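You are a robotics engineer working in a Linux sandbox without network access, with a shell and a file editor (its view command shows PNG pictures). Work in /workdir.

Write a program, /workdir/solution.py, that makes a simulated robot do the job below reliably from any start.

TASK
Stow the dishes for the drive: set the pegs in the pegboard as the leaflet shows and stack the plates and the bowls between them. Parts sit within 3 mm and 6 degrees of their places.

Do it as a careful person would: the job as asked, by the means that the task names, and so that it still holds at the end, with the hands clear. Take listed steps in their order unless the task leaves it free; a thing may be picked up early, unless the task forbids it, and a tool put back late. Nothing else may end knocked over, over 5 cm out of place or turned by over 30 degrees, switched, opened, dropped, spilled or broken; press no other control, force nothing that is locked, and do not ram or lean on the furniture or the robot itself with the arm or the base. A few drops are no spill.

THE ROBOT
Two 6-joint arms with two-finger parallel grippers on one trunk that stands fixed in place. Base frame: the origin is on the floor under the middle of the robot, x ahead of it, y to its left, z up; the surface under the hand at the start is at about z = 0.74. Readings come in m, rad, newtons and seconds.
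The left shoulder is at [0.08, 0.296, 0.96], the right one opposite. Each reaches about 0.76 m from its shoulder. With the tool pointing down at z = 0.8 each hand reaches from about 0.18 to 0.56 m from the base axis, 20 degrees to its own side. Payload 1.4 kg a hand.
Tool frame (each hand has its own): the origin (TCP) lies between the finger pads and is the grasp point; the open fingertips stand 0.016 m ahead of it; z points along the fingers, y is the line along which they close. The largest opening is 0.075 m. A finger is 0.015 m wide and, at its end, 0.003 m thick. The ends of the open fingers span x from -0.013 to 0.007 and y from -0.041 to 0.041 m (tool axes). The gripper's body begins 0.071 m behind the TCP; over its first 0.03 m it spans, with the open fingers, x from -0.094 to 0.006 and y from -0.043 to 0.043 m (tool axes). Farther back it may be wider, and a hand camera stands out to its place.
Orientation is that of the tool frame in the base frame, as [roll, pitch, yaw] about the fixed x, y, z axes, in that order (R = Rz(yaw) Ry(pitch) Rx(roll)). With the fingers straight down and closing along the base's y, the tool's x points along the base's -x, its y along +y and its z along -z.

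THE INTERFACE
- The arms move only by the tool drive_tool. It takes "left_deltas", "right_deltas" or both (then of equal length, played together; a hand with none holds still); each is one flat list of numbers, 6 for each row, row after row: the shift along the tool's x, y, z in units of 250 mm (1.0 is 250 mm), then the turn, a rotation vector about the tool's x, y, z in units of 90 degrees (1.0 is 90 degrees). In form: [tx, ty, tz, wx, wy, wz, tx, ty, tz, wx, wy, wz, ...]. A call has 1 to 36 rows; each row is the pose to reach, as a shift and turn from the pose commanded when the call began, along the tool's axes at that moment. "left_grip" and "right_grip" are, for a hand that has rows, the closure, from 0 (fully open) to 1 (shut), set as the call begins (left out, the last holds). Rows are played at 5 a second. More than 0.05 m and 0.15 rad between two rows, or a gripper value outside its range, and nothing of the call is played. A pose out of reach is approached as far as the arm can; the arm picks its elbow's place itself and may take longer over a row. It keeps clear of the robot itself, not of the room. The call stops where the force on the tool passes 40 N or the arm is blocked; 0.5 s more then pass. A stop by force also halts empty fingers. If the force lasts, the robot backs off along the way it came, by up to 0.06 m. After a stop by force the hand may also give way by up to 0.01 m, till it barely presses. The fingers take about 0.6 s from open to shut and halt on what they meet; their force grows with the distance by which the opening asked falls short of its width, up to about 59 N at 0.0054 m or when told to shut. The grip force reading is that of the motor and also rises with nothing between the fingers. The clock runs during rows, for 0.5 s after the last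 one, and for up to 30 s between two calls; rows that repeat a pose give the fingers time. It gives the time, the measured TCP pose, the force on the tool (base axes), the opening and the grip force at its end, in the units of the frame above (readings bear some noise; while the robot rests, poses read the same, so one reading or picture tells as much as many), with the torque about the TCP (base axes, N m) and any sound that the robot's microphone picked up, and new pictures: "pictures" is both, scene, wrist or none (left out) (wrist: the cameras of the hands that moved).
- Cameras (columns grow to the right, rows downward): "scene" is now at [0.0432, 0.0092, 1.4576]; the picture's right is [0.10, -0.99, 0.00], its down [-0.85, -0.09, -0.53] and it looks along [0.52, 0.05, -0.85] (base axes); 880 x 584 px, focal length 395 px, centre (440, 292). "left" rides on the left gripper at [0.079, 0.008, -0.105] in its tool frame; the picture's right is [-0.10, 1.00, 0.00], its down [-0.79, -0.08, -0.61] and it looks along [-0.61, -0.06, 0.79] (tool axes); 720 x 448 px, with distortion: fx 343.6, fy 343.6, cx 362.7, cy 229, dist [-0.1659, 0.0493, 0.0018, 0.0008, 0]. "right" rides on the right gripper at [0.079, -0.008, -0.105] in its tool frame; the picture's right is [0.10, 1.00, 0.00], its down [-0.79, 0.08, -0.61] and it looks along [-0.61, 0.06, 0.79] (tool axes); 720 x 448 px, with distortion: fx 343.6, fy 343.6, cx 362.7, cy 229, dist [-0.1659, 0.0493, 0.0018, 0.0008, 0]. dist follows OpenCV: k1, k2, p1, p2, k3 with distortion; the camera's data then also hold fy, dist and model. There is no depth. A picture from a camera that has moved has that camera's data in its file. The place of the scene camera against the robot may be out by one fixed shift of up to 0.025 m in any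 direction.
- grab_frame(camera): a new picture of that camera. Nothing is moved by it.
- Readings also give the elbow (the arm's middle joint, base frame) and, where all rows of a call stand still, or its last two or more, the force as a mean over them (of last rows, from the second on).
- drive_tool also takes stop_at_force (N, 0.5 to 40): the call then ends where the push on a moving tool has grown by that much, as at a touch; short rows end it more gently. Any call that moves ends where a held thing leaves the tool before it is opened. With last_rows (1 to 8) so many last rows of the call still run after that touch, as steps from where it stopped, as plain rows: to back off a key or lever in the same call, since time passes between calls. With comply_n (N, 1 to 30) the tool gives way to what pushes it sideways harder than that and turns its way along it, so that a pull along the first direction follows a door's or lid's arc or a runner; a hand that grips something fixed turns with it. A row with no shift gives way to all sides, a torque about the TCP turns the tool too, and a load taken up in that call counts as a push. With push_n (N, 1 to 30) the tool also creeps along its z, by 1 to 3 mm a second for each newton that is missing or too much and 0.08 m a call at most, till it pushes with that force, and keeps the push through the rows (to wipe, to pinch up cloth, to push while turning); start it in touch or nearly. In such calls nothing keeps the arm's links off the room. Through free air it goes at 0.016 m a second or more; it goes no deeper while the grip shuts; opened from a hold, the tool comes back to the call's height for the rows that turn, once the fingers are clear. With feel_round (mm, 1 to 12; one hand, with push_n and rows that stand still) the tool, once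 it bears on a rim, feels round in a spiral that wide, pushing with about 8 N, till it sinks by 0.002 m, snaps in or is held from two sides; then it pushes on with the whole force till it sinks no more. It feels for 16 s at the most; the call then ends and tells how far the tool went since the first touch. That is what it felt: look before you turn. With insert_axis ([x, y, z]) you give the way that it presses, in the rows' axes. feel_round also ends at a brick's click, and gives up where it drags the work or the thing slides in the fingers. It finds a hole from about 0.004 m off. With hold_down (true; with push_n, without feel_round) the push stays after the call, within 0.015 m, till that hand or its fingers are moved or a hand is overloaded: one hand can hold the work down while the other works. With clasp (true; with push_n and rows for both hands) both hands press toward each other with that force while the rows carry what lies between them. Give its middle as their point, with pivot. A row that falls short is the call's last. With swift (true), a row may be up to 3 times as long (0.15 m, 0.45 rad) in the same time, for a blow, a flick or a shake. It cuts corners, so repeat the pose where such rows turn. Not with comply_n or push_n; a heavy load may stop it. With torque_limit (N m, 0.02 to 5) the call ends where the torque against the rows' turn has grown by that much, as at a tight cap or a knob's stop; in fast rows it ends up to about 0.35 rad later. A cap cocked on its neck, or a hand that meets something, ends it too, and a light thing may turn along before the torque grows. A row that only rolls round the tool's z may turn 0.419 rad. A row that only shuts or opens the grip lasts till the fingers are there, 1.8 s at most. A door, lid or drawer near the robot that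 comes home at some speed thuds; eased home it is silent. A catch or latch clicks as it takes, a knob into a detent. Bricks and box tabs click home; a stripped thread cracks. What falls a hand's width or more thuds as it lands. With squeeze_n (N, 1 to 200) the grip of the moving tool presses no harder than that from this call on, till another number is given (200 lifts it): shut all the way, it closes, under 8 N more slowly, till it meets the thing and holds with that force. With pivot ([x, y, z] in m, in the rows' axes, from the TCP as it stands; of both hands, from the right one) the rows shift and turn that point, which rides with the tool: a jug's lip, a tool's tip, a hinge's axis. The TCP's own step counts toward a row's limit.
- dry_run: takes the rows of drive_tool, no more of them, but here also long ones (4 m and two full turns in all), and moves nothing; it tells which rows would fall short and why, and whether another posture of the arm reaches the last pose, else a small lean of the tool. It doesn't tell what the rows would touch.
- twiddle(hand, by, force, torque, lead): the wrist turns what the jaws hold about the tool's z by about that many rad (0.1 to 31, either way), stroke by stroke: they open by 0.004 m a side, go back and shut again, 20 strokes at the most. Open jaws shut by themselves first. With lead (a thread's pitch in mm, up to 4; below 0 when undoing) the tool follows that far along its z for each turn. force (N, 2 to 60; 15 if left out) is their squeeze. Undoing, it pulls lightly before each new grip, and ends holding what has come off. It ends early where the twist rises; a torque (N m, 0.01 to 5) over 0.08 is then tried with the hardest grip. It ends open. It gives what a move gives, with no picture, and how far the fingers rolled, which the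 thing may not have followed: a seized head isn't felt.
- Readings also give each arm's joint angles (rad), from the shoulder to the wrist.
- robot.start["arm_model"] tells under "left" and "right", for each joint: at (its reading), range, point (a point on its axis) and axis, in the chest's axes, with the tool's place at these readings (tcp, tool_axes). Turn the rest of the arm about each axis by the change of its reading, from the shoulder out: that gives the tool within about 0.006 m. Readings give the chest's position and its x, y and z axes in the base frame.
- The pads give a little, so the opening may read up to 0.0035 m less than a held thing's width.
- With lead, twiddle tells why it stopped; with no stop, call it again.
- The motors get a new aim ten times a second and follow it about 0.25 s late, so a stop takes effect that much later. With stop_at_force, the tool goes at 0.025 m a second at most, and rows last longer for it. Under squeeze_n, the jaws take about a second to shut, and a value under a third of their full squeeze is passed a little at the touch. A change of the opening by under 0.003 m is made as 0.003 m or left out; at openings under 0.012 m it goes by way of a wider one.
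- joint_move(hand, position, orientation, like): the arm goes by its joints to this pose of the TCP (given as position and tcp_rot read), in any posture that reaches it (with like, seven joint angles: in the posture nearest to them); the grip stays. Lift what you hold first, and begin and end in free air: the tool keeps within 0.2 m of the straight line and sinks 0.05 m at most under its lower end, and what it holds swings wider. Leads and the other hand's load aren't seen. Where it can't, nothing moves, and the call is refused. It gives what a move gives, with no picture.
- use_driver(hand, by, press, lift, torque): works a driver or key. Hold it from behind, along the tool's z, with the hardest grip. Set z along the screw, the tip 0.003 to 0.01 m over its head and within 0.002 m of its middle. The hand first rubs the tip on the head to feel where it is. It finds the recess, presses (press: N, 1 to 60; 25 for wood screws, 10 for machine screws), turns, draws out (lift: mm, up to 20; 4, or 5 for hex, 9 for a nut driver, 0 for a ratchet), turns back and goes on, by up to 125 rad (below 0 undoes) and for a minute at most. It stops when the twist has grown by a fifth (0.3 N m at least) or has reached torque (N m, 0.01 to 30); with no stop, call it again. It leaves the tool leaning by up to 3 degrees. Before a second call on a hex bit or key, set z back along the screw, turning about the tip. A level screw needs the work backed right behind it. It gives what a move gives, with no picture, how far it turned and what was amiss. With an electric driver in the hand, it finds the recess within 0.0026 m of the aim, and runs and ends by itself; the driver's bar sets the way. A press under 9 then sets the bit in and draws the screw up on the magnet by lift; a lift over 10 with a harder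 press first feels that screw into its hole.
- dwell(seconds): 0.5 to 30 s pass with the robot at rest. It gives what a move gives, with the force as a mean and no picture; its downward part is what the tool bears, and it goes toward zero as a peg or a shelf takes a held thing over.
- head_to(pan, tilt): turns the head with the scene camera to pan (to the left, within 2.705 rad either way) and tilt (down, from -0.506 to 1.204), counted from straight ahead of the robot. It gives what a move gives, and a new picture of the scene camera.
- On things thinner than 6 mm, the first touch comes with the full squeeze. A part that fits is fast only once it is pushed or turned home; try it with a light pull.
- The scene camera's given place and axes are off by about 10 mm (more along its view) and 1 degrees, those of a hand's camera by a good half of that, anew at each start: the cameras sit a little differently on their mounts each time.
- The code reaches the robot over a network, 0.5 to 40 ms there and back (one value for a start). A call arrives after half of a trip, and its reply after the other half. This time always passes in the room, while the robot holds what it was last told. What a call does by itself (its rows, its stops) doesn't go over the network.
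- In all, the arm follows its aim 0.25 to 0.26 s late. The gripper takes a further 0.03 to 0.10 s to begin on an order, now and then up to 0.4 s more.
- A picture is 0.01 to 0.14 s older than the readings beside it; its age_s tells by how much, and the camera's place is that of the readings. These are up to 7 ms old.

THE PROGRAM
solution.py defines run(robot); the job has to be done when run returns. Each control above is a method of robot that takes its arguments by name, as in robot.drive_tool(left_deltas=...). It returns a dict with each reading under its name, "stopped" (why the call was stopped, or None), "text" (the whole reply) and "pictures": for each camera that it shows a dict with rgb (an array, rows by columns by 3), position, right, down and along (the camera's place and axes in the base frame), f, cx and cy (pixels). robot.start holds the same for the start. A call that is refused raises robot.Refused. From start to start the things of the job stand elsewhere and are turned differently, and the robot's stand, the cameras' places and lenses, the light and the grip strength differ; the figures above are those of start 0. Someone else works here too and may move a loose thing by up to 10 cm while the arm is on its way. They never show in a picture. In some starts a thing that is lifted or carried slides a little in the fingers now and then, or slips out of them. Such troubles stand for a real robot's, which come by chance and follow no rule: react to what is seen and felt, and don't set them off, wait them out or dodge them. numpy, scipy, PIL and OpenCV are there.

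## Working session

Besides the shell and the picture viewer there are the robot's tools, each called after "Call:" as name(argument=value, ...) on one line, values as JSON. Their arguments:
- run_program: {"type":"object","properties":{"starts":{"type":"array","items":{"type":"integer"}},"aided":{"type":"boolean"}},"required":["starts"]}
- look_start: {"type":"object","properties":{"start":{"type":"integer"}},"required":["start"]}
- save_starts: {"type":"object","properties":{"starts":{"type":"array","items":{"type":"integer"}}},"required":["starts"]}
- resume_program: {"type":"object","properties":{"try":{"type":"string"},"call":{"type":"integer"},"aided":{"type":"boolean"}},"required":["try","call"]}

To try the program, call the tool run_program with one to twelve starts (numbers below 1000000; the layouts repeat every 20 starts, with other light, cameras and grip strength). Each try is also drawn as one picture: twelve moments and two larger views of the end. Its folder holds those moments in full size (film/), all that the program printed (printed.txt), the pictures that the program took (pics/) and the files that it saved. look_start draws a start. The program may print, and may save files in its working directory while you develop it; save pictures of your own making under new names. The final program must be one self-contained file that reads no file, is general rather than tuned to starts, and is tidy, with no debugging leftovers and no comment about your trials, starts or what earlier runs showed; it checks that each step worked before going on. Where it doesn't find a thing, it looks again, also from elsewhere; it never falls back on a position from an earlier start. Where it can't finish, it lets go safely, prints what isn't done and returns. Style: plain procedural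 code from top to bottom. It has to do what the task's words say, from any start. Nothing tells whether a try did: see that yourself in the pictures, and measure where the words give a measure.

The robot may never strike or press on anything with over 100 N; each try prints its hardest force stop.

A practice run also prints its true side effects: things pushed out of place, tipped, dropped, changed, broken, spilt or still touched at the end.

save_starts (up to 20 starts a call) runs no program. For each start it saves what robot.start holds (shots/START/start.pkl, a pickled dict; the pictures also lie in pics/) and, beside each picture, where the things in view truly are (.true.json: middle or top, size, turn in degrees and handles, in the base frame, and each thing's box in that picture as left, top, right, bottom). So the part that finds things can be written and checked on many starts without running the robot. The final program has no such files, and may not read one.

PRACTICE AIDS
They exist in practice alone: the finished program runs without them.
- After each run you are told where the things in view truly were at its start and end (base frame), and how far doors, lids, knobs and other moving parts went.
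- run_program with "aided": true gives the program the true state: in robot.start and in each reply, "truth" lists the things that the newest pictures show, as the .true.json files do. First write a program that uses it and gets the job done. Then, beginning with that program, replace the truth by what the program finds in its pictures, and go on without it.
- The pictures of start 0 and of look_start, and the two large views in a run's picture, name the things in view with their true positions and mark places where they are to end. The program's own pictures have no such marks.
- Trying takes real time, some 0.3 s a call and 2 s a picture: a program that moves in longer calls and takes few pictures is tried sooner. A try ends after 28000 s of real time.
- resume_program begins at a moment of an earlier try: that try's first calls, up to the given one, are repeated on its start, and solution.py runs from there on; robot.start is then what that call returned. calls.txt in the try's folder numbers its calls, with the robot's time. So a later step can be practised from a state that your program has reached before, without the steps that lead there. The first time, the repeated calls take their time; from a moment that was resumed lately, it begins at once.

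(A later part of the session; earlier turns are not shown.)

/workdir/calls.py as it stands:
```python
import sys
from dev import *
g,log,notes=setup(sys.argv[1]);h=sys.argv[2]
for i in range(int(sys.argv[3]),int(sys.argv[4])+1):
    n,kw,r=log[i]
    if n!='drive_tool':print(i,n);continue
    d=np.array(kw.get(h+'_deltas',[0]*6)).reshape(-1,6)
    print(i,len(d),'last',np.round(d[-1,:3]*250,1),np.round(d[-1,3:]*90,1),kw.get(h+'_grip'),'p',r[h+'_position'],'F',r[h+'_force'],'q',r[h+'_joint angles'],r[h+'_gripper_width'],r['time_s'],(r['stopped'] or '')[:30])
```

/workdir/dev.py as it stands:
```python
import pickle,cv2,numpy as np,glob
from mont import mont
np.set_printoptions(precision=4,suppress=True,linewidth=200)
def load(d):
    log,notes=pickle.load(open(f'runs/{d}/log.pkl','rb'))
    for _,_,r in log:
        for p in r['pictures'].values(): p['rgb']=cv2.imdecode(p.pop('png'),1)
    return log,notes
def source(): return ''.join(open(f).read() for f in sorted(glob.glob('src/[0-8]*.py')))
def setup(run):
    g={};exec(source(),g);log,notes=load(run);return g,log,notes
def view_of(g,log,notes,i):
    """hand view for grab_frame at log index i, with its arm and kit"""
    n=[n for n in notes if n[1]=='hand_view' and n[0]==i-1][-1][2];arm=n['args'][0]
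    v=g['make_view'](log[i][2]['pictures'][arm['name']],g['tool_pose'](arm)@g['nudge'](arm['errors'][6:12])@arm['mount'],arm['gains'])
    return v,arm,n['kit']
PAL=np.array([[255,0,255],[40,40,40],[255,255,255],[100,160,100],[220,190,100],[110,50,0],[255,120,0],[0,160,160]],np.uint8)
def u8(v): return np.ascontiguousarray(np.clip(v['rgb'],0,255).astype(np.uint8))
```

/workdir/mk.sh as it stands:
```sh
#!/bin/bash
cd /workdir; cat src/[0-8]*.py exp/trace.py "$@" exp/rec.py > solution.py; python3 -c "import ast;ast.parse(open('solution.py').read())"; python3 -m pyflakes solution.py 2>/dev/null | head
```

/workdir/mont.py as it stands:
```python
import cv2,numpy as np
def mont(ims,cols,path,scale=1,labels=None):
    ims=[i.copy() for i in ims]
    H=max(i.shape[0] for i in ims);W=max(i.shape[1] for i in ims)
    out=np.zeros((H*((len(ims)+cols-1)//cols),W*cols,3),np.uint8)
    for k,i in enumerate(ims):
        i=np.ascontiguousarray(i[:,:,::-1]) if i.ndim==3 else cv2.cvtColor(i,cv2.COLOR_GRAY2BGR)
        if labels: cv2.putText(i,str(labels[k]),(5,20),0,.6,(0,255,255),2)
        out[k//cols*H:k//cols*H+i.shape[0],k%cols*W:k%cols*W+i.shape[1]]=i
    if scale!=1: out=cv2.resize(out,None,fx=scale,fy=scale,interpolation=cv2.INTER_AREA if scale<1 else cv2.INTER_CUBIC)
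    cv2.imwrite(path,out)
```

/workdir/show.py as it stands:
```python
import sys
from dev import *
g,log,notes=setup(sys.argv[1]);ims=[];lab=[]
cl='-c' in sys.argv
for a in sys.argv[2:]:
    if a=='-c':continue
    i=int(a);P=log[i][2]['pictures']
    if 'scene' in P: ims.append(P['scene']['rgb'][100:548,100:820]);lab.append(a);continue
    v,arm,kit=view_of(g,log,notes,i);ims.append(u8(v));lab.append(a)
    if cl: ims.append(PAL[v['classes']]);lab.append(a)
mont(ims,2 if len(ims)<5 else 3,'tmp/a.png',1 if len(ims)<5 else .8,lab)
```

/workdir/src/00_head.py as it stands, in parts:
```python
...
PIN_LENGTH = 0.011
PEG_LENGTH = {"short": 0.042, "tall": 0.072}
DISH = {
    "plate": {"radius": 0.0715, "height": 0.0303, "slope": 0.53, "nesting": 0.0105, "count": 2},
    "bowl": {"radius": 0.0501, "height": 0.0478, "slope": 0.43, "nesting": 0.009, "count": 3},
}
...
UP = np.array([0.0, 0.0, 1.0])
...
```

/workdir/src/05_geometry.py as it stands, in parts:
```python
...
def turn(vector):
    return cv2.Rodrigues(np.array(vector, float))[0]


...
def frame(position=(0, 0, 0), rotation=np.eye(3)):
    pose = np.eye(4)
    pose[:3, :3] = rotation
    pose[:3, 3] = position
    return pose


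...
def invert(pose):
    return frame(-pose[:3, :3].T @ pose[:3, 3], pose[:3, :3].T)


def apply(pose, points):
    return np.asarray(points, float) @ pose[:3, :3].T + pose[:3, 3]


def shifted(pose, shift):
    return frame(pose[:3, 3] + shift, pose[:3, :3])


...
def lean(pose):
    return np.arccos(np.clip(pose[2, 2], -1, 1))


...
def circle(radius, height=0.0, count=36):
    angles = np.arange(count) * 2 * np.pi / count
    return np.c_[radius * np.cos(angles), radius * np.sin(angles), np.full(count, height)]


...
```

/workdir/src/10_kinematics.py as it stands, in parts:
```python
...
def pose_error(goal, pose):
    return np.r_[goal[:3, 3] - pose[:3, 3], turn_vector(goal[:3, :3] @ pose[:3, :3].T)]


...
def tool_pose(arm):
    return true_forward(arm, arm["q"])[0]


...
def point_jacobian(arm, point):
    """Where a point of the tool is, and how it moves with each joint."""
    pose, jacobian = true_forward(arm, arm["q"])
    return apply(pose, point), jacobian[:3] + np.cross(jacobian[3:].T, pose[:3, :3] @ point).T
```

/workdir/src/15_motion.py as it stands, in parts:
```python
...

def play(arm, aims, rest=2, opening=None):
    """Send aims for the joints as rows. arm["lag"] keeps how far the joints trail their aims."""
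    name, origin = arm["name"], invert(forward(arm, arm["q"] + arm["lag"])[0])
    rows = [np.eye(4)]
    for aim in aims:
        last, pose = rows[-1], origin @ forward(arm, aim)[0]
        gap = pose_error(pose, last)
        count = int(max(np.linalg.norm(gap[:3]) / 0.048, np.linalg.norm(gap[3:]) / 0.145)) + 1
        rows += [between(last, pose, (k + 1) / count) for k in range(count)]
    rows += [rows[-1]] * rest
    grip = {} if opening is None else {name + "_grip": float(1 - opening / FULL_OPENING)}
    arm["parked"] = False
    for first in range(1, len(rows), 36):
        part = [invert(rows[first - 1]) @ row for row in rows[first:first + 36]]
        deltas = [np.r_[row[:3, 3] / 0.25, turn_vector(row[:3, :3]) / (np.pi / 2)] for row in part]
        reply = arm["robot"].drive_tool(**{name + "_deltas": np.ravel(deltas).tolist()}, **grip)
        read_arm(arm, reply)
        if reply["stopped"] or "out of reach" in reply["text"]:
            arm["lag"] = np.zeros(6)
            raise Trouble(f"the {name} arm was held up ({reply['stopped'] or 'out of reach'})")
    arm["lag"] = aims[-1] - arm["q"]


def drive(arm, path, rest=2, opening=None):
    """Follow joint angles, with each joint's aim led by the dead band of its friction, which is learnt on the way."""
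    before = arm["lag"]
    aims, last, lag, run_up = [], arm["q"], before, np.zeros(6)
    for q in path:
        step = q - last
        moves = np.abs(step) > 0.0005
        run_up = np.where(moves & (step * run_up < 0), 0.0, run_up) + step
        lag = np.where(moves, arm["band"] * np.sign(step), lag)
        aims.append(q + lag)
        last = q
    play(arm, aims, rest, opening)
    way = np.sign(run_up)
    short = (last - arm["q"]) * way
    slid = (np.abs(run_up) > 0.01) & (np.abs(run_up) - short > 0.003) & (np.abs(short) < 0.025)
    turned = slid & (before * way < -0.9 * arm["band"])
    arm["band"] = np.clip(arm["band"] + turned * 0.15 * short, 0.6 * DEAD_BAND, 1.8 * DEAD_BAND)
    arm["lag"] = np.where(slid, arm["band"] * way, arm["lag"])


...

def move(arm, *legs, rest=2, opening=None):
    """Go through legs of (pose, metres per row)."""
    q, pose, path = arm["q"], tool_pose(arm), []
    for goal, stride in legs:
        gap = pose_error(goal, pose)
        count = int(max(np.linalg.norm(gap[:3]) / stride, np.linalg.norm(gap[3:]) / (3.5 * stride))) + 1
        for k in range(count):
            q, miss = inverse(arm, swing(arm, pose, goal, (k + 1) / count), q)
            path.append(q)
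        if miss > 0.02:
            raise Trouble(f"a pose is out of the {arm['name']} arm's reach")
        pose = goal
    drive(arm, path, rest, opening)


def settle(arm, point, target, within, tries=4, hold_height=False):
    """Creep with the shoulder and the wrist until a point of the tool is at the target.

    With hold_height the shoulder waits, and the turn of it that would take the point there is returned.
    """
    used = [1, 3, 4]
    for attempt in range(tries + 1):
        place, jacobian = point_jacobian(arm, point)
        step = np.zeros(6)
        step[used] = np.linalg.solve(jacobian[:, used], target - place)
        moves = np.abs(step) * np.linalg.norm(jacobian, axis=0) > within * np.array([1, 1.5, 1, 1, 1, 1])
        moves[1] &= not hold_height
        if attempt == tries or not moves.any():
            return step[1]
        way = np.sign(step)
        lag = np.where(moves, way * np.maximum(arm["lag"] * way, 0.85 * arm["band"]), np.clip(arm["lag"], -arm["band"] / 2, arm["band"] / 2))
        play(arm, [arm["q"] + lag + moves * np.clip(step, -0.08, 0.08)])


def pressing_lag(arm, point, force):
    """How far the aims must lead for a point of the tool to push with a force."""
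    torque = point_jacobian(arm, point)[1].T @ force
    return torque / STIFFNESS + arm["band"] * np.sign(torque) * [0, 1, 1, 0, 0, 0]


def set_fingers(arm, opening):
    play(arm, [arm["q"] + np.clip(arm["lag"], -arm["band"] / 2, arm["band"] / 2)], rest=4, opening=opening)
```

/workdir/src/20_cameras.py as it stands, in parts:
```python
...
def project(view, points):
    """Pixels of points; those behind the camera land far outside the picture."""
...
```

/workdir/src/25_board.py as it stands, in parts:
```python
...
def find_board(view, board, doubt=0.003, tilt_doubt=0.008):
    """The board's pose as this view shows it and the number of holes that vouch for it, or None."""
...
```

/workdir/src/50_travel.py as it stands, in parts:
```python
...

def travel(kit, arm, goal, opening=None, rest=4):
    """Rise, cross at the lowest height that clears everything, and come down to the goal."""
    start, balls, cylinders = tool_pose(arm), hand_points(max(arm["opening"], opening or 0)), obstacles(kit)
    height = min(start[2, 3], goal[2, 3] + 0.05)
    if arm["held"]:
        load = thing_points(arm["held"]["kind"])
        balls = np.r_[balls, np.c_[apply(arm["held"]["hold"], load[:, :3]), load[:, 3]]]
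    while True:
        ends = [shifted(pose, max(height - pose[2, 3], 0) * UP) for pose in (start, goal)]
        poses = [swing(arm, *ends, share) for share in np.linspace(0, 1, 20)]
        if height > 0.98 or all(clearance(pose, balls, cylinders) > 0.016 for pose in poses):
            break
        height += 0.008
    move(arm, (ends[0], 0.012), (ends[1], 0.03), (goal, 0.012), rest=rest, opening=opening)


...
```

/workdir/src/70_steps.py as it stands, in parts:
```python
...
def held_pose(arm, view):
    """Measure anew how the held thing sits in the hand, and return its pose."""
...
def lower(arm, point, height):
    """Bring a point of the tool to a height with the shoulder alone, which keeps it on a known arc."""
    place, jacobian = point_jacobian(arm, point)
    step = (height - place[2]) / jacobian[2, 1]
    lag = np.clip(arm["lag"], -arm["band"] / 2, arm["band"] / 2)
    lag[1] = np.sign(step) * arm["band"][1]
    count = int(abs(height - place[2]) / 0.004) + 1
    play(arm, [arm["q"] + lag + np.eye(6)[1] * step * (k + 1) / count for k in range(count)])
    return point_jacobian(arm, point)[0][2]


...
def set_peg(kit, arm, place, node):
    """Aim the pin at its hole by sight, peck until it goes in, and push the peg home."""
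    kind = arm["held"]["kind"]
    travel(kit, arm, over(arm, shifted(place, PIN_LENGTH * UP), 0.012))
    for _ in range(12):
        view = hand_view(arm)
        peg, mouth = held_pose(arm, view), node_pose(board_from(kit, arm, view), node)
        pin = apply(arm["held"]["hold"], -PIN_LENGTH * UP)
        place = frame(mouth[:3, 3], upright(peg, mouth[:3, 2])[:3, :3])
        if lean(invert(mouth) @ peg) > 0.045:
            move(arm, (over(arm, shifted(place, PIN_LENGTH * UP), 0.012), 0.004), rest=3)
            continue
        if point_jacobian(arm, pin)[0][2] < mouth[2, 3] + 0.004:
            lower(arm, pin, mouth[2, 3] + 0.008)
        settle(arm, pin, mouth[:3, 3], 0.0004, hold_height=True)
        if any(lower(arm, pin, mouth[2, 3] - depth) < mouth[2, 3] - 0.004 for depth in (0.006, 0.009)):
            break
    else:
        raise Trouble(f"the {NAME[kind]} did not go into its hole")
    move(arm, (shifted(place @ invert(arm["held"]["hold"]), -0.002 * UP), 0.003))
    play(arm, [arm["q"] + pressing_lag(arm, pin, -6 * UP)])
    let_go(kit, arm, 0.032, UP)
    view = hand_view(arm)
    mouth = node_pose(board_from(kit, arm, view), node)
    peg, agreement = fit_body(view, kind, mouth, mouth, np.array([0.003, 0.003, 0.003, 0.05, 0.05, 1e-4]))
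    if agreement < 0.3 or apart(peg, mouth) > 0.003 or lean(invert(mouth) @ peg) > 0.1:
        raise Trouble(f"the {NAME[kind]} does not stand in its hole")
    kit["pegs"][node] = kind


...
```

```bash
cd /workdir; python3 - <<'EOF'
p='src/15_motion.py';s=open(p).read()
s=s.replace('''def drive(arm, path, rest=2, opening=None):
    """Follow joint angles, with each joint's aim led by the dead band of its friction, which is learnt on the way."""
''','''def drive(arm, path, rest=2, opening=None, free=True):
    """Follow joint angles, with each joint's aim led by the dead band of its friction, which free moves refine."""
''')
s=s.replace("    slid = (np.abs(run_up) > 0.01) &","    slid = free & (np.abs(run_up) > 0.01) &")
s=s.replace('''def move(arm, *legs, rest=2, opening=None):''','''def move(arm, *legs, **options):''').replace("    drive(arm, path, rest, opening)\n","    drive(arm, path, **options)\n")
s=s.replace('''def set_fingers(arm, opening):
    play(arm, [arm["q"] + np.clip(arm["lag"], -arm["band"] / 2, arm["band"] / 2)], rest=4, opening=opening)
''','''def easy_lag(arm):
    """A lead at which no joint moves or presses."""
    return np.clip(arm["lag"], -arm["band"] / 2, arm["band"] / 2)


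def set_fingers(arm, opening):
    play(arm, [arm["q"] + easy_lag(arm)], rest=1)
    play(arm, [arm["q"] + easy_lag(arm)], rest=3, opening=opening)
''')
s=s.replace('''np.clip(arm["lag"], -arm["band"] / 2, arm["band"] / 2))
        play''','''easy_lag(arm))
        play''')
open(p,'w').write(s)
p='src/50_travel.py';s=open(p).read()
s=s.replace('''    move(arm, (ends[0], 0.012), (ends[1], 0.03), (goal, 0.012), rest=rest, opening=opening)
''','''    move(arm, (ends[0], 0.012), (ends[1], 0.03), opening=opening)
    move(arm, (goal, 0.012), rest=3)
''').replace("opening=None, rest=4):","opening=None):").replace("> 0.016 for","> 0.02 for")
open(p,'w').write(s)
p='src/70_steps.py';s=open(p).read()
s=s.replace('''    lag = np.clip(arm["lag"], -arm["band"] / 2, arm["band"] / 2)
''','''    lag = easy_lag(arm)
''')
s=s.replace('''    move(arm, (shifted(place @ invert(arm["held"]["hold"]), -0.002 * UP), 0.003))
    play(arm, [arm["q"] + pressing_lag(arm, pin, -6 * UP)])
''','''    home = mouth[:3, 3] - PIN_LENGTH * UP
    move(arm, (shifted(tool_pose(arm), home - 0.003 * UP - point_jacobian(arm, pin)[0]), 0.003), free=False)
    if point_jacobian(arm, pin)[0][2] > home[2] + 0.002:
        play(arm, [arm["q"] + pressing_lag(arm, pin, -4 * UP)])
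''')
open(p,'w').write(s)
EOF
./mk.sh
```

```text
(no output)
```

Call:
run_program(starts=[0], aided=true)

```text
start 0: the program ran to its end; ended at 281 s after 192 calls; force stops 0; side effects: db tall3 is still touched; picture: runs/013_start0/film.png
truly, at the start (base frame, m): dish pegboard middle [0.53, 0.131, 0.747], turned -89.0 degrees; short peg middle [0.362, 0.232, 0.771], turned -88.0 degrees; short peg middle [0.365, 0.153, 0.771], turned -88.0 degrees; short peg middle [0.366, 0.113, 0.771], turned -88.0 degrees; short peg middle [0.371, -0.007, 0.771], turned -88.0 degrees; tall peg middle [0.363, 0.192, 0.786], turned -88.0 degrees; tall peg middle [0.368, 0.073, 0.786], turned -88.0 degrees; tall peg middle [0.37, 0.033, 0.786], turned -88.0 degrees; tall peg middle [0.373, -0.047, 0.786], turned -88.0 degrees; camping plate middle [0.411, 0.399, 0.755], turned -100.0 degrees; camping plate middle [0.584, 0.402, 0.755], turned -91.0 degrees; camping bowl middle [0.385, -0.168, 0.764], turned -89.0 degrees; camping bowl middle [0.542, -0.254, 0.764], turned -100.0 degrees; camping bowl middle [0.589, -0.129, 0.764], turned -94.0 degrees; door side cookie middle [0.44, -0.465, 0.801], turned -90.0 degrees; window side cookie middle [0.515, -0.465, 0.801], turned 90.0 degrees
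truly, at the end (base frame, m): dish pegboard middle [0.53, 0.131, 0.747], turned -89.0 degrees; short peg middle [0.467, 0.269, 0.769], turned -140.0 degrees; short peg middle [0.47, 0.15, 0.769], turned -59.0 degrees; short peg middle [0.59, 0.152, 0.769], turned -59.0 degrees; short peg middle [0.587, 0.272, 0.769], turned -86.0 degrees; tall peg middle [0.364, 0.193, 0.786], turned -88.0 degrees; tall peg middle [0.368, 0.073, 0.786], turned -88.0 degrees; tall peg middle [0.369, 0.033, 0.786], turned -88.0 degrees; tall peg middle [0.592, 0.072, 0.809], turned -69.0 degrees; camping plate middle [0.584, 0.402, 0.755], turned -91.0 degrees; camping bowl middle [0.385, -0.168, 0.764], turned -89.0 degrees; camping bowl middle [0.542, -0.254, 0.764], turned -100.0 degrees; camping bowl middle [0.589, -0.129, 0.764], turned -94.0 degrees; peg holder middle [0.368, 0.093, 0.748], turned -88.0 degrees; leaflet middle [0.813, 0.181, 0.873], turned -82.0 degrees; door side cookie middle [0.44, -0.465, 0.801], turned -90.0 degrees
, 0.0], -7.6)
158    lower (748.9, 'off', 8.0, [610.4, 81.8, 756.9])
159    lower (745.9, 'off', 10.8, [610.4, 81.7, 756.7])
160    held_pose ([19.7, -0.5, 51.2], 'axis', [0.9, -0.8], 'at', [611.6, 81.3, 766.9], 0.48)
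160    find_board (8, ([-0.4, -2.8, 0.6], [-0.2, 0.0, -0.0]))
161    lower (762.7, 'off', 4.1, [612.8, 81.3, 766.8])
161 settle ([0.3, 0.0], -12.1)
161    settle ([0.3, 0.0], -12.1)
162    lower (748.7, 'off', 12.7, [610.6, 81.7, 761.4])
163    lower (745.7, 'off', 14.2, [610.3, 81.3, 759.9])
164    held_pose ([19.2, -0.4, 52.2], 'axis', [-0.2, -0.5], 'at', [611.2, 80.9, 770.2], 0.51)
164    find_board (9, ([-0.3, -3.0, 0.6], [-0.2, 0.0, -0.1]))
164 settle ([-0.6, 1.0], -4.5)
168    settle ([-0.8, 0.4], -6.2)
169    lower (748.8, 'off', 9.1, [610.3, 82.1, 757.9])
170    lower (745.8, 'off', 9.3, [609.2, 82.3, 755.1])
171    held_pose ([20.1, -0.5, 49.9], 'axis', [1.6, -1.0], 'at', [607.5, 82.9, 767.6], 0.45)
171    find_board (9, ([-0.5, -2.6, 0.5], [-0.2, 0.1, -0.1]))
172    lower (762.6, 'off', 8.4, [612.0, 81.3, 771.0])
172 settle ([2.2, -0.4], -16.4)
176    settle ([-1.3, 0.6], -18.3)
177    lower (748.6, 'off', 8.9, [610.9, 81.1, 757.5])
178    lower (745.6, 'off', 11.6, [610.8, 81.0, 757.2])
179    held_pose ([19.7, -0.4, 51.3], 'axis', [0.9, -0.9], 'at', [612.0, 80.5, 767.2], 0.48)
179    find_board (8, ([-0.6, -3.3, 0.4], [-0.3, 0.1, -0.1]))
180    lower (762.6, 'off', 1.5, [613.8, 80.0, 764.1])
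180 settle ([-1.8, 1.2], -9.5)
184    settle ([-0.1, -0.2], -8.4)
185    lower (748.6, 'off', 10.1, [610.1, 81.7, 758.7])
186    lower (745.6, 'off', 10.2, [609.0, 82.0, 755.8])
187    held_pose ([20.3, -0.5, 49.8], 'axis', [2.6, -1.7], 'at', [608.0, 82.3, 767.7], 0.46)
187    find_board (9, ([-0.4, -2.7, 0.6], [-0.2, 0.0, -0.1]))
189    held_pose ([19.2, -0.3, 52.6], 'axis', [-3.6, 1.2], 'at', [614.0, 78.9, 777.3], 0.46)
189    find_board (9, ([0.6, -1.3, 2.9], [-0.4, -0.0, 0.1]))
191    held_pose ([18.7, -0.2, 53.8], 'axis', [-3.3, 1.6], 'at', [615.8, 77.8, 787.7], 0.44)
191    find_board (7, ([0.1, 0.1, 0.8], [-0.2, 0.1, 0.1]))
 g
    r = f(*a, **k)
  File "solution.py", line 1056, in transfer
    set_peg(kit, arm, way["put"], nodes[way["index"]])
    ~~~~~~~^^^^^^^^^^^^^^^^^^^^^^^^^^^^^^^^^^^^^^^^^^^
  File "solution.py", line 1092, in g
    r = f(*a, **k)
  File "solution.py", line 1008, in set_peg
    raise Trouble(f"the {NAME[kind]} did not go into its hole")
<run_path>.Trouble: the tall peg did not go into its hole

END t=281 real=456
```

```bash
cd /workdir; sed -n '/^25 transfer/,/^160/p' runs/013_start0/printed.txt | cut -c1-130 | grep -v find_board; cat > fitshow.py <<'EOF'
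import sys
from dev import *
g,log,notes=setup(sys.argv[1]);globals().update(g);ims=[]
for a in sys.argv[2:]:
    v,arm,kit=view_of(g,log,notes,int(a));kind=arm['held']['kind'];P=held_pose(arm,v)
    pts,nor,ed,w=(trace_peg if kind in PEG_LENGTH else trace_rim)(v,P,kind,2)
    px=project(v,apply(P,pts));c=np.int32(px.mean(0));o=np.maximum(c-75,0);S=4
    for base in (u8(v),PAL[v['classes']]):
        im=cv2.resize(base[o[1]:o[1]+150,o[0]:o[0]+150],None,fx=S,fy=S,interpolation=cv2.INTER_CUBIC)
        for p,e,ww in zip(px,ed,w):
            cv2.circle(im,tuple(np.int32((p-o+.5)*S).tolist()),1,(0,255,0),-1)
            if ww>.25: cv2.circle(im,tuple(np.int32((e-o+.5)*S).tolist()),1,(255,0,0),-1)
        ims.append(im)
mont(ims,len(ims) if len(ims)<3 else 4,'tmp/a.png',1 if len(ims)<3 else .8)
EOF
python3 fitshow.py 013_start0 160 191
```

```text
25 transfer ======== short t=47 real=58
25    plan ('left', 2.3, [389.0, 5.9, 756.0], [604.3, 285.8, 754.0], -25.0)
28    find_upright [[0.6, -2.1, 1.7]]
29 settle ([-1.3, -0.4], 0.0)
30    settle ([-1.2, 0.2], 0.1)
32    set_fingers (18.5, [2.7, 21.5, 14.0, 12.5, 12.7, 11.5])
36    held_pose ([11.6, -0.1, 31.6], 'axis', [-0.9, 0.9], 'at', [618.7, 285.5, 788.6], 0.93)
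36 settle ([-6.7, -0.1], -24.0)
40    settle ([-0.7, 0.3], -22.1)
41    lower (747.6, 'off', 4.1, [603.4, 284.6, 751.7])
42    lower (744.6, 'off', 2.4, [603.1, 284.8, 747.0])
43 let_go [604.0, 285.8, 752.9]
45    set_fingers (32.5, [2.7, 20.0, 14.0, 11.8, 12.7, 11.5])
47    CHECK [0.0, -0.1, -0.1] [0.3, -0.1] 0.86
47 transfer ======== short t=82 real=115
47    plan ('left', 1.1, [384.2, 125.9, 756.1], [607.5, 165.8, 754.0], -30.0)
50    find_upright [[-1.6, -2.5, 0.4], [-0.2, -3.9, -0.2]]
51 settle ([-0.3, 1.4], 0.4)
52    settle ([-0.1, 1.1], 0.2)
54    set_fingers (18.7, [2.7, 18.7, 13.1, 13.6, 12.7, 11.5])
58    held_pose ([10.9, 0.1, 32.0], 'axis', [1.2, -0.5], 'at', [613.6, 161.1, 777.5], 0.85)
58 settle ([-1.3, 3.9], -12.6)
62    settle ([1.7, 0.2], -11.3)
63    lower (747.8, 'off', 4.3, [606.0, 165.7, 752.1])
64    lower (744.8, 'off', 2.4, [606.0, 166.0, 747.2])
65 let_go [607.7, 165.6, 753.9]
67    set_fingers (31.7, [2.7, 21.6, 14.2, 12.9, 12.7, 11.5])
69    CHECK [0.3, -0.2, -0.0] [0.2, -0.1] 0.87
69 transfer ======== short t=116 real=170
69    plan ('left', 1.5, [379.4, 246.0, 756.0], [484.3, 282.6, 754.0], -5.0)
72    find_upright [[-0.4, 1.2, -0.8], [1.0, 2.6, -0.4]]
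73 settle ([-0.7, -0.2], -1.1)
73    settle ([-0.7, -0.2], -1.1)
75    set_fingers (18.5, [2.7, 21.0, 16.0, 10.3, 12.7, 11.5])
79    held_pose ([2.3, 0.0, 36.9], 'axis', [-0.8, 0.0], 'at', [487.6, 280.8, 777.6], 0.97)
79 settle ([3.1, 1.3], -13.6)
83    settle ([-2.3, 0.1], -13.6)
84    lower (747.0, 'off', 5.4, [486.0, 282.1, 752.4])
85    lower (744.0, 'off', 8.2, [486.1, 282.6, 752.2])
86    held_pose ([2.1, -0.1, 37.3], 'axis', [0.4, -0.0], 'at', [486.4, 282.4, 762.8], 0.91)
87    lower (760.4, 'off', -5.6, [487.3, 282.3, 754.8])
87 settle ([-1.9, 1.4], -2.4)
90    settle ([-0.0, 0.3], -1.7)
91    lower (746.4, 'off', -0.4, [483.5, 283.6, 746.0])
92 let_go [484.9, 283.2, 752.1]
94    set_fingers (32.5, [2.7, 21.0, 15.4, 11.2, 12.7, 11.5])
96    CHECK [-0.1, -0.1, 0.7] [-0.1, -0.0] 0.9
96 transfer ======== short t=155 real=232
96    plan ('left', 0.4, [382.7, 165.7, 756.1], [487.5, 162.6, 754.0], -10.0)
99    find_upright [[-0.2, -2.5, -0.4]]
100 settle ([-0.8, -2.0], 0.1)
101    settle ([-0.4, -0.6], 0.0)
103    set_fingers (18.7, [2.7, 20.9, 14.8, 11.7, 12.7, 11.5])
107    held_pose ([3.0, -0.1, 35.3], 'axis', [-0.4, 1.0], 'at', [492.1, 160.3, 779.4], 0.93)
107 settle ([1.8, -0.6], -14.7)
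111    settle ([-0.1, 0.7], -15.2)
112    lower (747.6, 'off', 4.1, [486.8, 161.7, 751.7])
113    lower (744.6, 'off', 6.9, [486.8, 161.9, 751.5])
114    held_pose ([2.9, -0.1, 35.5], 'axis', [1.5, 0.4], 'at', [487.2, 161.9, 762.3], 0.94)
115    lower (761.4, 'off', -6.2, [488.7, 161.7, 755.2])
115 settle ([-0.7, 0.3], -1.8)
116    settle ([0.2, -0.1], -0.4)
117    lower (747.4, 'off', 4.8, [486.7, 162.0, 752.1])
118    lower (744.4, 'off', 3.3, [486.9, 162.2, 747.6])
119 let_go [487.8, 162.2, 753.0]
121    set_fingers (31.7, [2.8, 21.7, 16.0, 13.5, 12.7, 11.5])
123    CHECK [-0.3, 0.3, 0.5] [-0.3, 0.2] 0.97
123 transfer ======== tall t=192 real=290
123    plan ('left', 0.2, [390.7, -34.4, 755.8], [609.6, 85.8, 754.0], -25.0)
126    find_upright [[0.9, -2.5, 2.3]]
127 settle ([-1.4, 1.6], -5.4)
128    settle ([0.2, 0.1], 1.6)
130    set_fingers (18.9, [2.8, 21.7, 16.2, 14.5, 12.7, 11.5])
134    held_pose ([18.5, -0.6, 53.5], 'axis', [1.7, -0.3], 'at', [606.8, 84.3, 775.8], 0.51)
134 settle ([6.9, -2.8], -9.7)
138    settle ([1.0, -1.0], -21.0)
139    lower (749.1, 'off', 5.1, [608.5, 83.7, 754.1])
140    lower (746.1, 'off', 7.8, [608.5, 83.5, 753.9])
141    held_pose ([19.2, -0.5, 52.0], 'axis', [4.1, -1.5], 'at', [607.7, 84.0, 765.9], 0.57)
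143    held_pose ([18.9, -0.5, 52.5], 'axis', [-0.4, 0.0], 'at', [609.1, 83.3, 767.6], 0.49)
144    lower (765.6, 'off', 2.4, [611.9, 82.1, 768.0])
144 settle ([1.7, -0.8], -10.4)
146    settle ([0.1, 0.2], -9.3)
147    lower (751.6, 'off', 11.1, [611.9, 81.4, 762.7])
148    lower (748.6, 'off', 7.5, [609.5, 82.2, 756.2])
149    held_pose ([18.9, -0.4, 52.5], 'axis', [-0.7, 0.0], 'at', [609.3, 82.3, 767.2], 0.47)
150    lower (762.9, 'off', 7.4, [613.9, 80.6, 770.3])
150 settle ([0.1, 0.2], -15.4)
150    settle ([0.1, 0.2], -15.4)
151    lower (748.9, 'off', 9.2, [609.7, 81.5, 758.1])
152    lower (745.9, 'off', 12.1, [609.8, 81.1, 758.0])
153    held_pose ([20.0, -0.6, 50.1], 'axis', [2.2, -0.6], 'at', [607.7, 81.9, 770.5], 0.53)
153 settle ([3.7, -0.1], -4.7)
157    settle ([-0.5, 0.0], -7.6)
158    lower (748.9, 'off', 8.0, [610.4, 81.8, 756.9])
159    lower (745.9, 'off', 10.8, [610.4, 81.7, 756.7])
160    held_pose ([19.7, -0.5, 51.2], 'axis', [0.9, -0.8], 'at', [611.6, 81.3, 766.9], 0.48)
```

View /workdir/tmp/a.png

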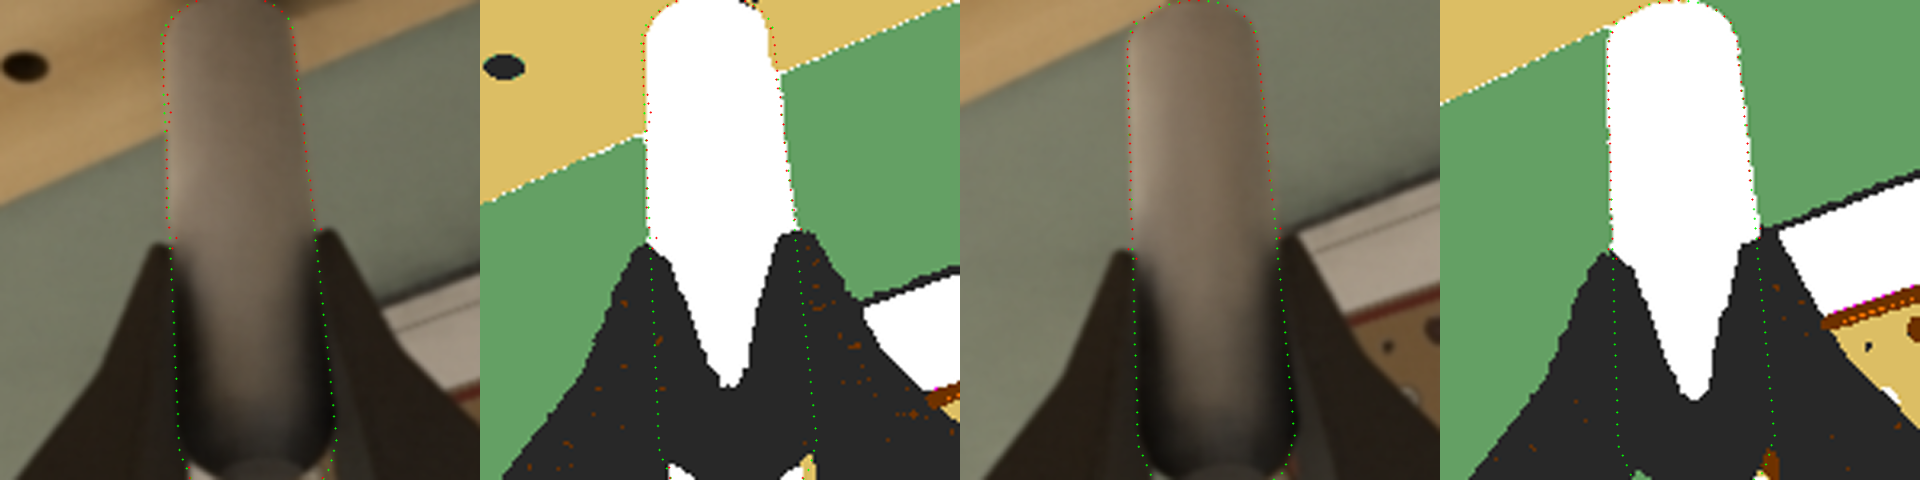

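```bash
cd /workdir; cat > cmp.py <<'EOF'
import sys
from dev import *
g,log,notes=setup(sys.argv[1]);globals().update(g)
for n in notes:
    if n[1]!='hand_view' or not n[2]['args'][0]['held'] or n[0]+1>=len(log):continue
    i=n[0]+1
    if len(sys.argv)>2 and not int(sys.argv[2])<=i<=int(sys.argv[3]):continue
    v,arm,kit=view_of(g,log,notes,i);kind=arm['held']['kind'];P=held_pose(arm,v);B,c=find_board(v,kit['board']);T=log[i][2]['truth']
    if B is None: print(i,'no board');continue
    b=[t for t in T if 'pegboard' in t['name']];b=b[0] if b else b0;b0=b
    Bt=frame([*b['centre'][:2],.754],turn(np.radians(b['yaw']+90)*UP));W=Bt@invert(B)@P
    mid=apply(W,[0,0,(PEG_LENGTH[kind]-.011)/2 if kind in PEG_LENGTH else -DISH[kind]['height']/2+.0005]);t=min([t for t in T if kind in t['name']],key=lambda t:np.linalg.norm(t['centre']-mid))
    print(i,kind,c,'meas-true',np.round(1000*(mid-t['centre']),1),'tilt',np.round(np.degrees(lean(W)),1),t.get('tilt'),'B',b['centre'][:2],b['yaw'],'seenB',np.round(1000*pose_error(B,kit['board']),1),'tool',np.round(1000*arm['held']['hold'][:3,3],1),np.round(np.degrees(arm['held']['hold'][:2,2]),1))
EOF
python3 cmp.py 013_start0; python3 calls.py 013_start0 left 133 153 | cut -c1-200; python3 show.py 013_start0 134 149
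```

```text
36 short 7 meas-true [ 2.4 -0.5 -0.5] tilt 1.6 3 B [0.53, 0.131] -89.0 seenB [-1.  -0.1 -1.5  7.6 -0.1 -2.3] tool [11.6 -0.1 31.6] [-26.1  -0. ]
58 short 14 meas-true [ 0.9 -0.5  0.1] tilt 1.3 2 B [0.53, 0.131] -89.0 seenB [ 0.2  0.3 -0.1 -2.1  0.4  3.7] tool [10.9  0.1 32. ] [-30.9  -0.6]
79 short 25 meas-true [0.9 1.2 0.1] tilt 0.9 2 B [0.53, 0.131] -89.0 seenB [-0.8 -0.1 -1.3  1.8  0.6 -3.1] tool [ 2.3  0.  36.9] [-5.9 -0.3]
86 short 21 meas-true [ 1.9  0.6 -0.1] tilt 0.4 1 B [0.53, 0.131] -89.0 seenB [-0.3  1.2 -2.2  3.8  1.3 -1. ] tool [ 2.1 -0.1 37.3] [-6.1 -0. ]
107 short 22 meas-true [ 0.   0.3 -0.8] tilt 0.8 2 B [0.53, 0.131] -89.0 seenB [ 0.1 -0.5 -0.3 -6.1  1.5  3.4] tool [ 3.  -0.1 35.3] [-10.9   0.1]
114 short 21 meas-true [ 1.1  0.6 -0.5] tilt 1.4 1 B [0.53, 0.131] -89.0 seenB [-0.3 -0.1 -0.7 -2.8  1.8  2.3] tool [ 2.9 -0.1 35.5] [-11.1   0.1]
134 tall 9 meas-true [ 0.5 -0.9  0.2] tilt 1.7 1 B [0.53, 0.131] -89.0 seenB [ 0.6 -2.9  1.  -2.9  1.6 -0.1] tool [18.5 -0.6 53.5] [-25.5   0.2]
141 tall 9 meas-true [-0.  -1.3  0.7] tilt 4.4 0 B [0.53, 0.131] -89.0 seenB [ 0.4 -3.4  0.5 -4.6  2.5 -2. ] tool [19.2 -0.5 52. ] [-27.5   0.3]
143 tall 9 meas-true [ 0.7 -1.5  0.5] tilt 0.4 4 B [0.53, 0.131] -89.0 seenB [ 0.8 -3.   3.2 -5.3 -1.3 -1.6] tool [18.9 -0.5 52.5] [-26.8   0.1]
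149 tall 10 meas-true [ 0.7 -1.7  0.8] tilt 0.9 4 B [0.53, 0.131] -89.0 seenB [-0.4 -2.9  0.8 -4.3  1.9 -0.7] tool [18.9 -0.4 52.5] [-26.9  -0.1]
153 tall 9 meas-true [ 0.5 -1.1  2.1] tilt 2.3 5 B [0.53, 0.131] -89.0 seenB [-0.1 -3.1  0.6 -4.2 -0.1 -1.6] tool [20.  -0.6 50.1] [-29.6   0.6]
160 tall 8 meas-true [ 0.8 -1.2  1.7] tilt 1.3 5 B [0.53, 0.131] -89.0 seenB [-0.4 -2.8  0.6 -2.9  0.8 -0.6] tool [19.7 -0.5 51.2] [-29.1   0.2]
164 tall 9 meas-true [ 0.9 -1.1  1. ] tilt 0.7 5 B [0.53, 0.131] -89.0 seenB [-0.3 -3.   0.6 -3.7  0.6 -2.1] tool [19.2 -0.4 52.2] [-28.3   0. ]
171 tall 9 meas-true [-0.7 -0.9  2.5] tilt 2.0 5 B [0.53, 0.131] -89.0 seenB [-0.5 -2.6  0.5 -4.2  2.4 -1.7] tool [20.1 -0.5 49.9] [-29.5   0.4]
179 tall 8 meas-true [ 0.5 -1.7  1.1] tilt 1.5 6 B [0.53, 0.131] -89.0 seenB [-0.6 -3.3  0.4 -5.2  2.  -1.4] tool [19.7 -0.4 51.3] [-29.6   0.2]
187 tall 9 meas-true [ 0.3 -0.8  2.4] tilt 3.2 5 B [0.53, 0.131] -89.0 seenB [-0.4 -2.7  0.6 -3.5  0.4 -1.3] tool [20.3 -0.5 49.8] [-30.8   0.5]
189 tall 9 meas-true [ 0.7 -1.4  0.4] tilt 3.6 9 B [0.53, 0.131] -89.0 seenB [ 0.6 -1.3  2.9 -6.6 -0.7  2.4] tool [19.2 -0.3 52.6] [-28.6  -0.2]
191 tall 7 meas-true [ 1.9 -1.6 -0.7] tilt 3.7 8 B [0.53, 0.131] -89.0 seenB [ 0.1  0.1  0.8 -4.   2.4  2.2] tool [18.7 -0.2 53.8] [-27.6  -0.4]
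133 4 last [18.  -6.3  8.4] [-1.2  2.9 -0.7] None p [0.583, 0.0684, 0.8376] F [0.2, 0.1, 1.4] q [0.407, 1.031, 0.0, 0.88, 0.74, 1.529, -0.031] 0.0187 209.4 
134 grab_frame
135 3 last [-15.7   0.1  -4.5] [ 0.3 -3.3  0.3] None p [0.588, 0.066, 0.8443] F [1.5, -0.2, 2.4] q [0.408, 1.031, 0.0, 0.86, 0.737, 1.529, -0.031] 0.0187 210.7 
136 3 last [-9.2  1.1 -2.7] [-0.4 -1.5  0.1] None p [0.5926, 0.0643, 0.8499] F [-13.3, 6.0, -0.9] q [0.407, 1.028, 0.0, 0.852, 0.726, 1.532, -0.031] 0.0187 211.8 
137 3 last [ 8.8 -0.9 -5.5] [ 0.3  2.5 -0.1] None p [0.5904, 0.0654, 0.8495] F [5.2, -1.9, 1.7] q [0.408, 1.03, 0.0, 0.846, 0.742, 1.534, -0.031] 0.0187 212.9 
138 3 last [-7.1  0.2 -0.2] [-0.  -1.5  0. ] None p [0.5899, 0.0659, 0.8492] F [-7.9, 4.2, -0.6] q [0.408, 1.028, 0.0, 0.85, 0.742, 1.532, -0.033] 0.0187 214.1 
139 9 last [25.3  0.2 24.7] [ 0.1  3.8 -0. ] None p [0.5853, 0.0673, 0.8269] F [-7.8, 3.3, 2.1] q [0.408, 1.066, 0.0, 0.853, 0.738, 1.532, -0.033] 0.0187 216.4 
140 5 last [1.6 0.  1.9] [ 0.   0.2 -0. ] None p [0.5853, 0.0671, 0.8267] F [-6.6, 3.2, 3.0] q [0.408, 1.068, 0.0, 0.853, 0.738, 1.532, -0.031] 0.0187 217.9 
141 grab_frame
142 11 last [-24.8  -1.  -34. ] [-0.2 -8.8  0.3] None p [0.5827, 0.0679, 0.8293] F [12.9, -4.6, -1.9] q [0.41, 0.965, 0.0, 1.059, 0.565, 1.536, -0.031] 0.0187 220.8 
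143 grab_frame
144 5 last [-8.2 -0.1 -8.1] [-0. -1.  0.] None p [0.5843, 0.067, 0.8408] F [12.4, -3.7, -1.1] q [0.41, 0.941, 0.0, 1.063, 0.565, 1.536, -0.031] 0.0187 222.5 
145 3 last [-0.4  0.1  2.9] [-0.  -0.3  0. ] None p [0.586, 0.0663, 0.84] F [11.3, -4.3, -0.4] q [0.41, 0.941, 0.0, 1.07, 0.55, 1.536, -0.031] 0.0187 223.7 
146 3 last [ 4.5 -0.1 -0.9] [ 0.   1.1 -0. ] None p [0.5854, 0.0664, 0.8397] F [3.5, -0.2, -2.3] q [0.41, 0.941, 0.0, 1.072, 0.552, 1.536, -0.031] 0.0187 224.8 
147 6 last [25.7  0.2 26. ] [ 0.1  3.4 -0.1] None p [0.5842, 0.0665, 0.8355] F [-4.6, 1.8, 2.4] q [0.412, 0.948, 0.0, 1.075, 0.548, 1.536, -0.03] 0.0187 226.5 
148 6 last [ 0.8 -0.2  1.8] [0. 0. 0.] None p [0.5827, 0.0669, 0.8288] F [-6.5, 3.5, 0.6] q [0.412, 0.958, 0.0, 1.075, 0.548, 1.536, -0.03] 0.0187 228.2 
149 grab_frame
150 4 last [-30.2  -0.5 -32.4] [-0.1 -4.5  0.2] None p [0.5856, 0.0658, 0.8431] F [10.7, -3.5, -1.2] q [0.412, 0.935, 0.0, 1.072, 0.553, 1.536, -0.031] 0.0187 229.8 
151 8 last [33.   0.1 30.2] [ 0.1  4.5 -0.1] None p [0.5827, 0.0662, 0.8308] F [-6.1, 2.6, -0.4] q [0.412, 0.955, 0.0, 1.077, 0.548, 1.536, -0.03] 0.0187 231.9 
152 6 last [ 1.7 -0.4  1.5] [0.  0.2 0. ] None p [0.5828, 0.0659, 0.8307] F [1.6, -0.9, 2.6] q [0.412, 0.956, 0.0, 1.075, 0.548, 1.536, -0.03] 0.0187 233.6 
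153 grab_frame
```

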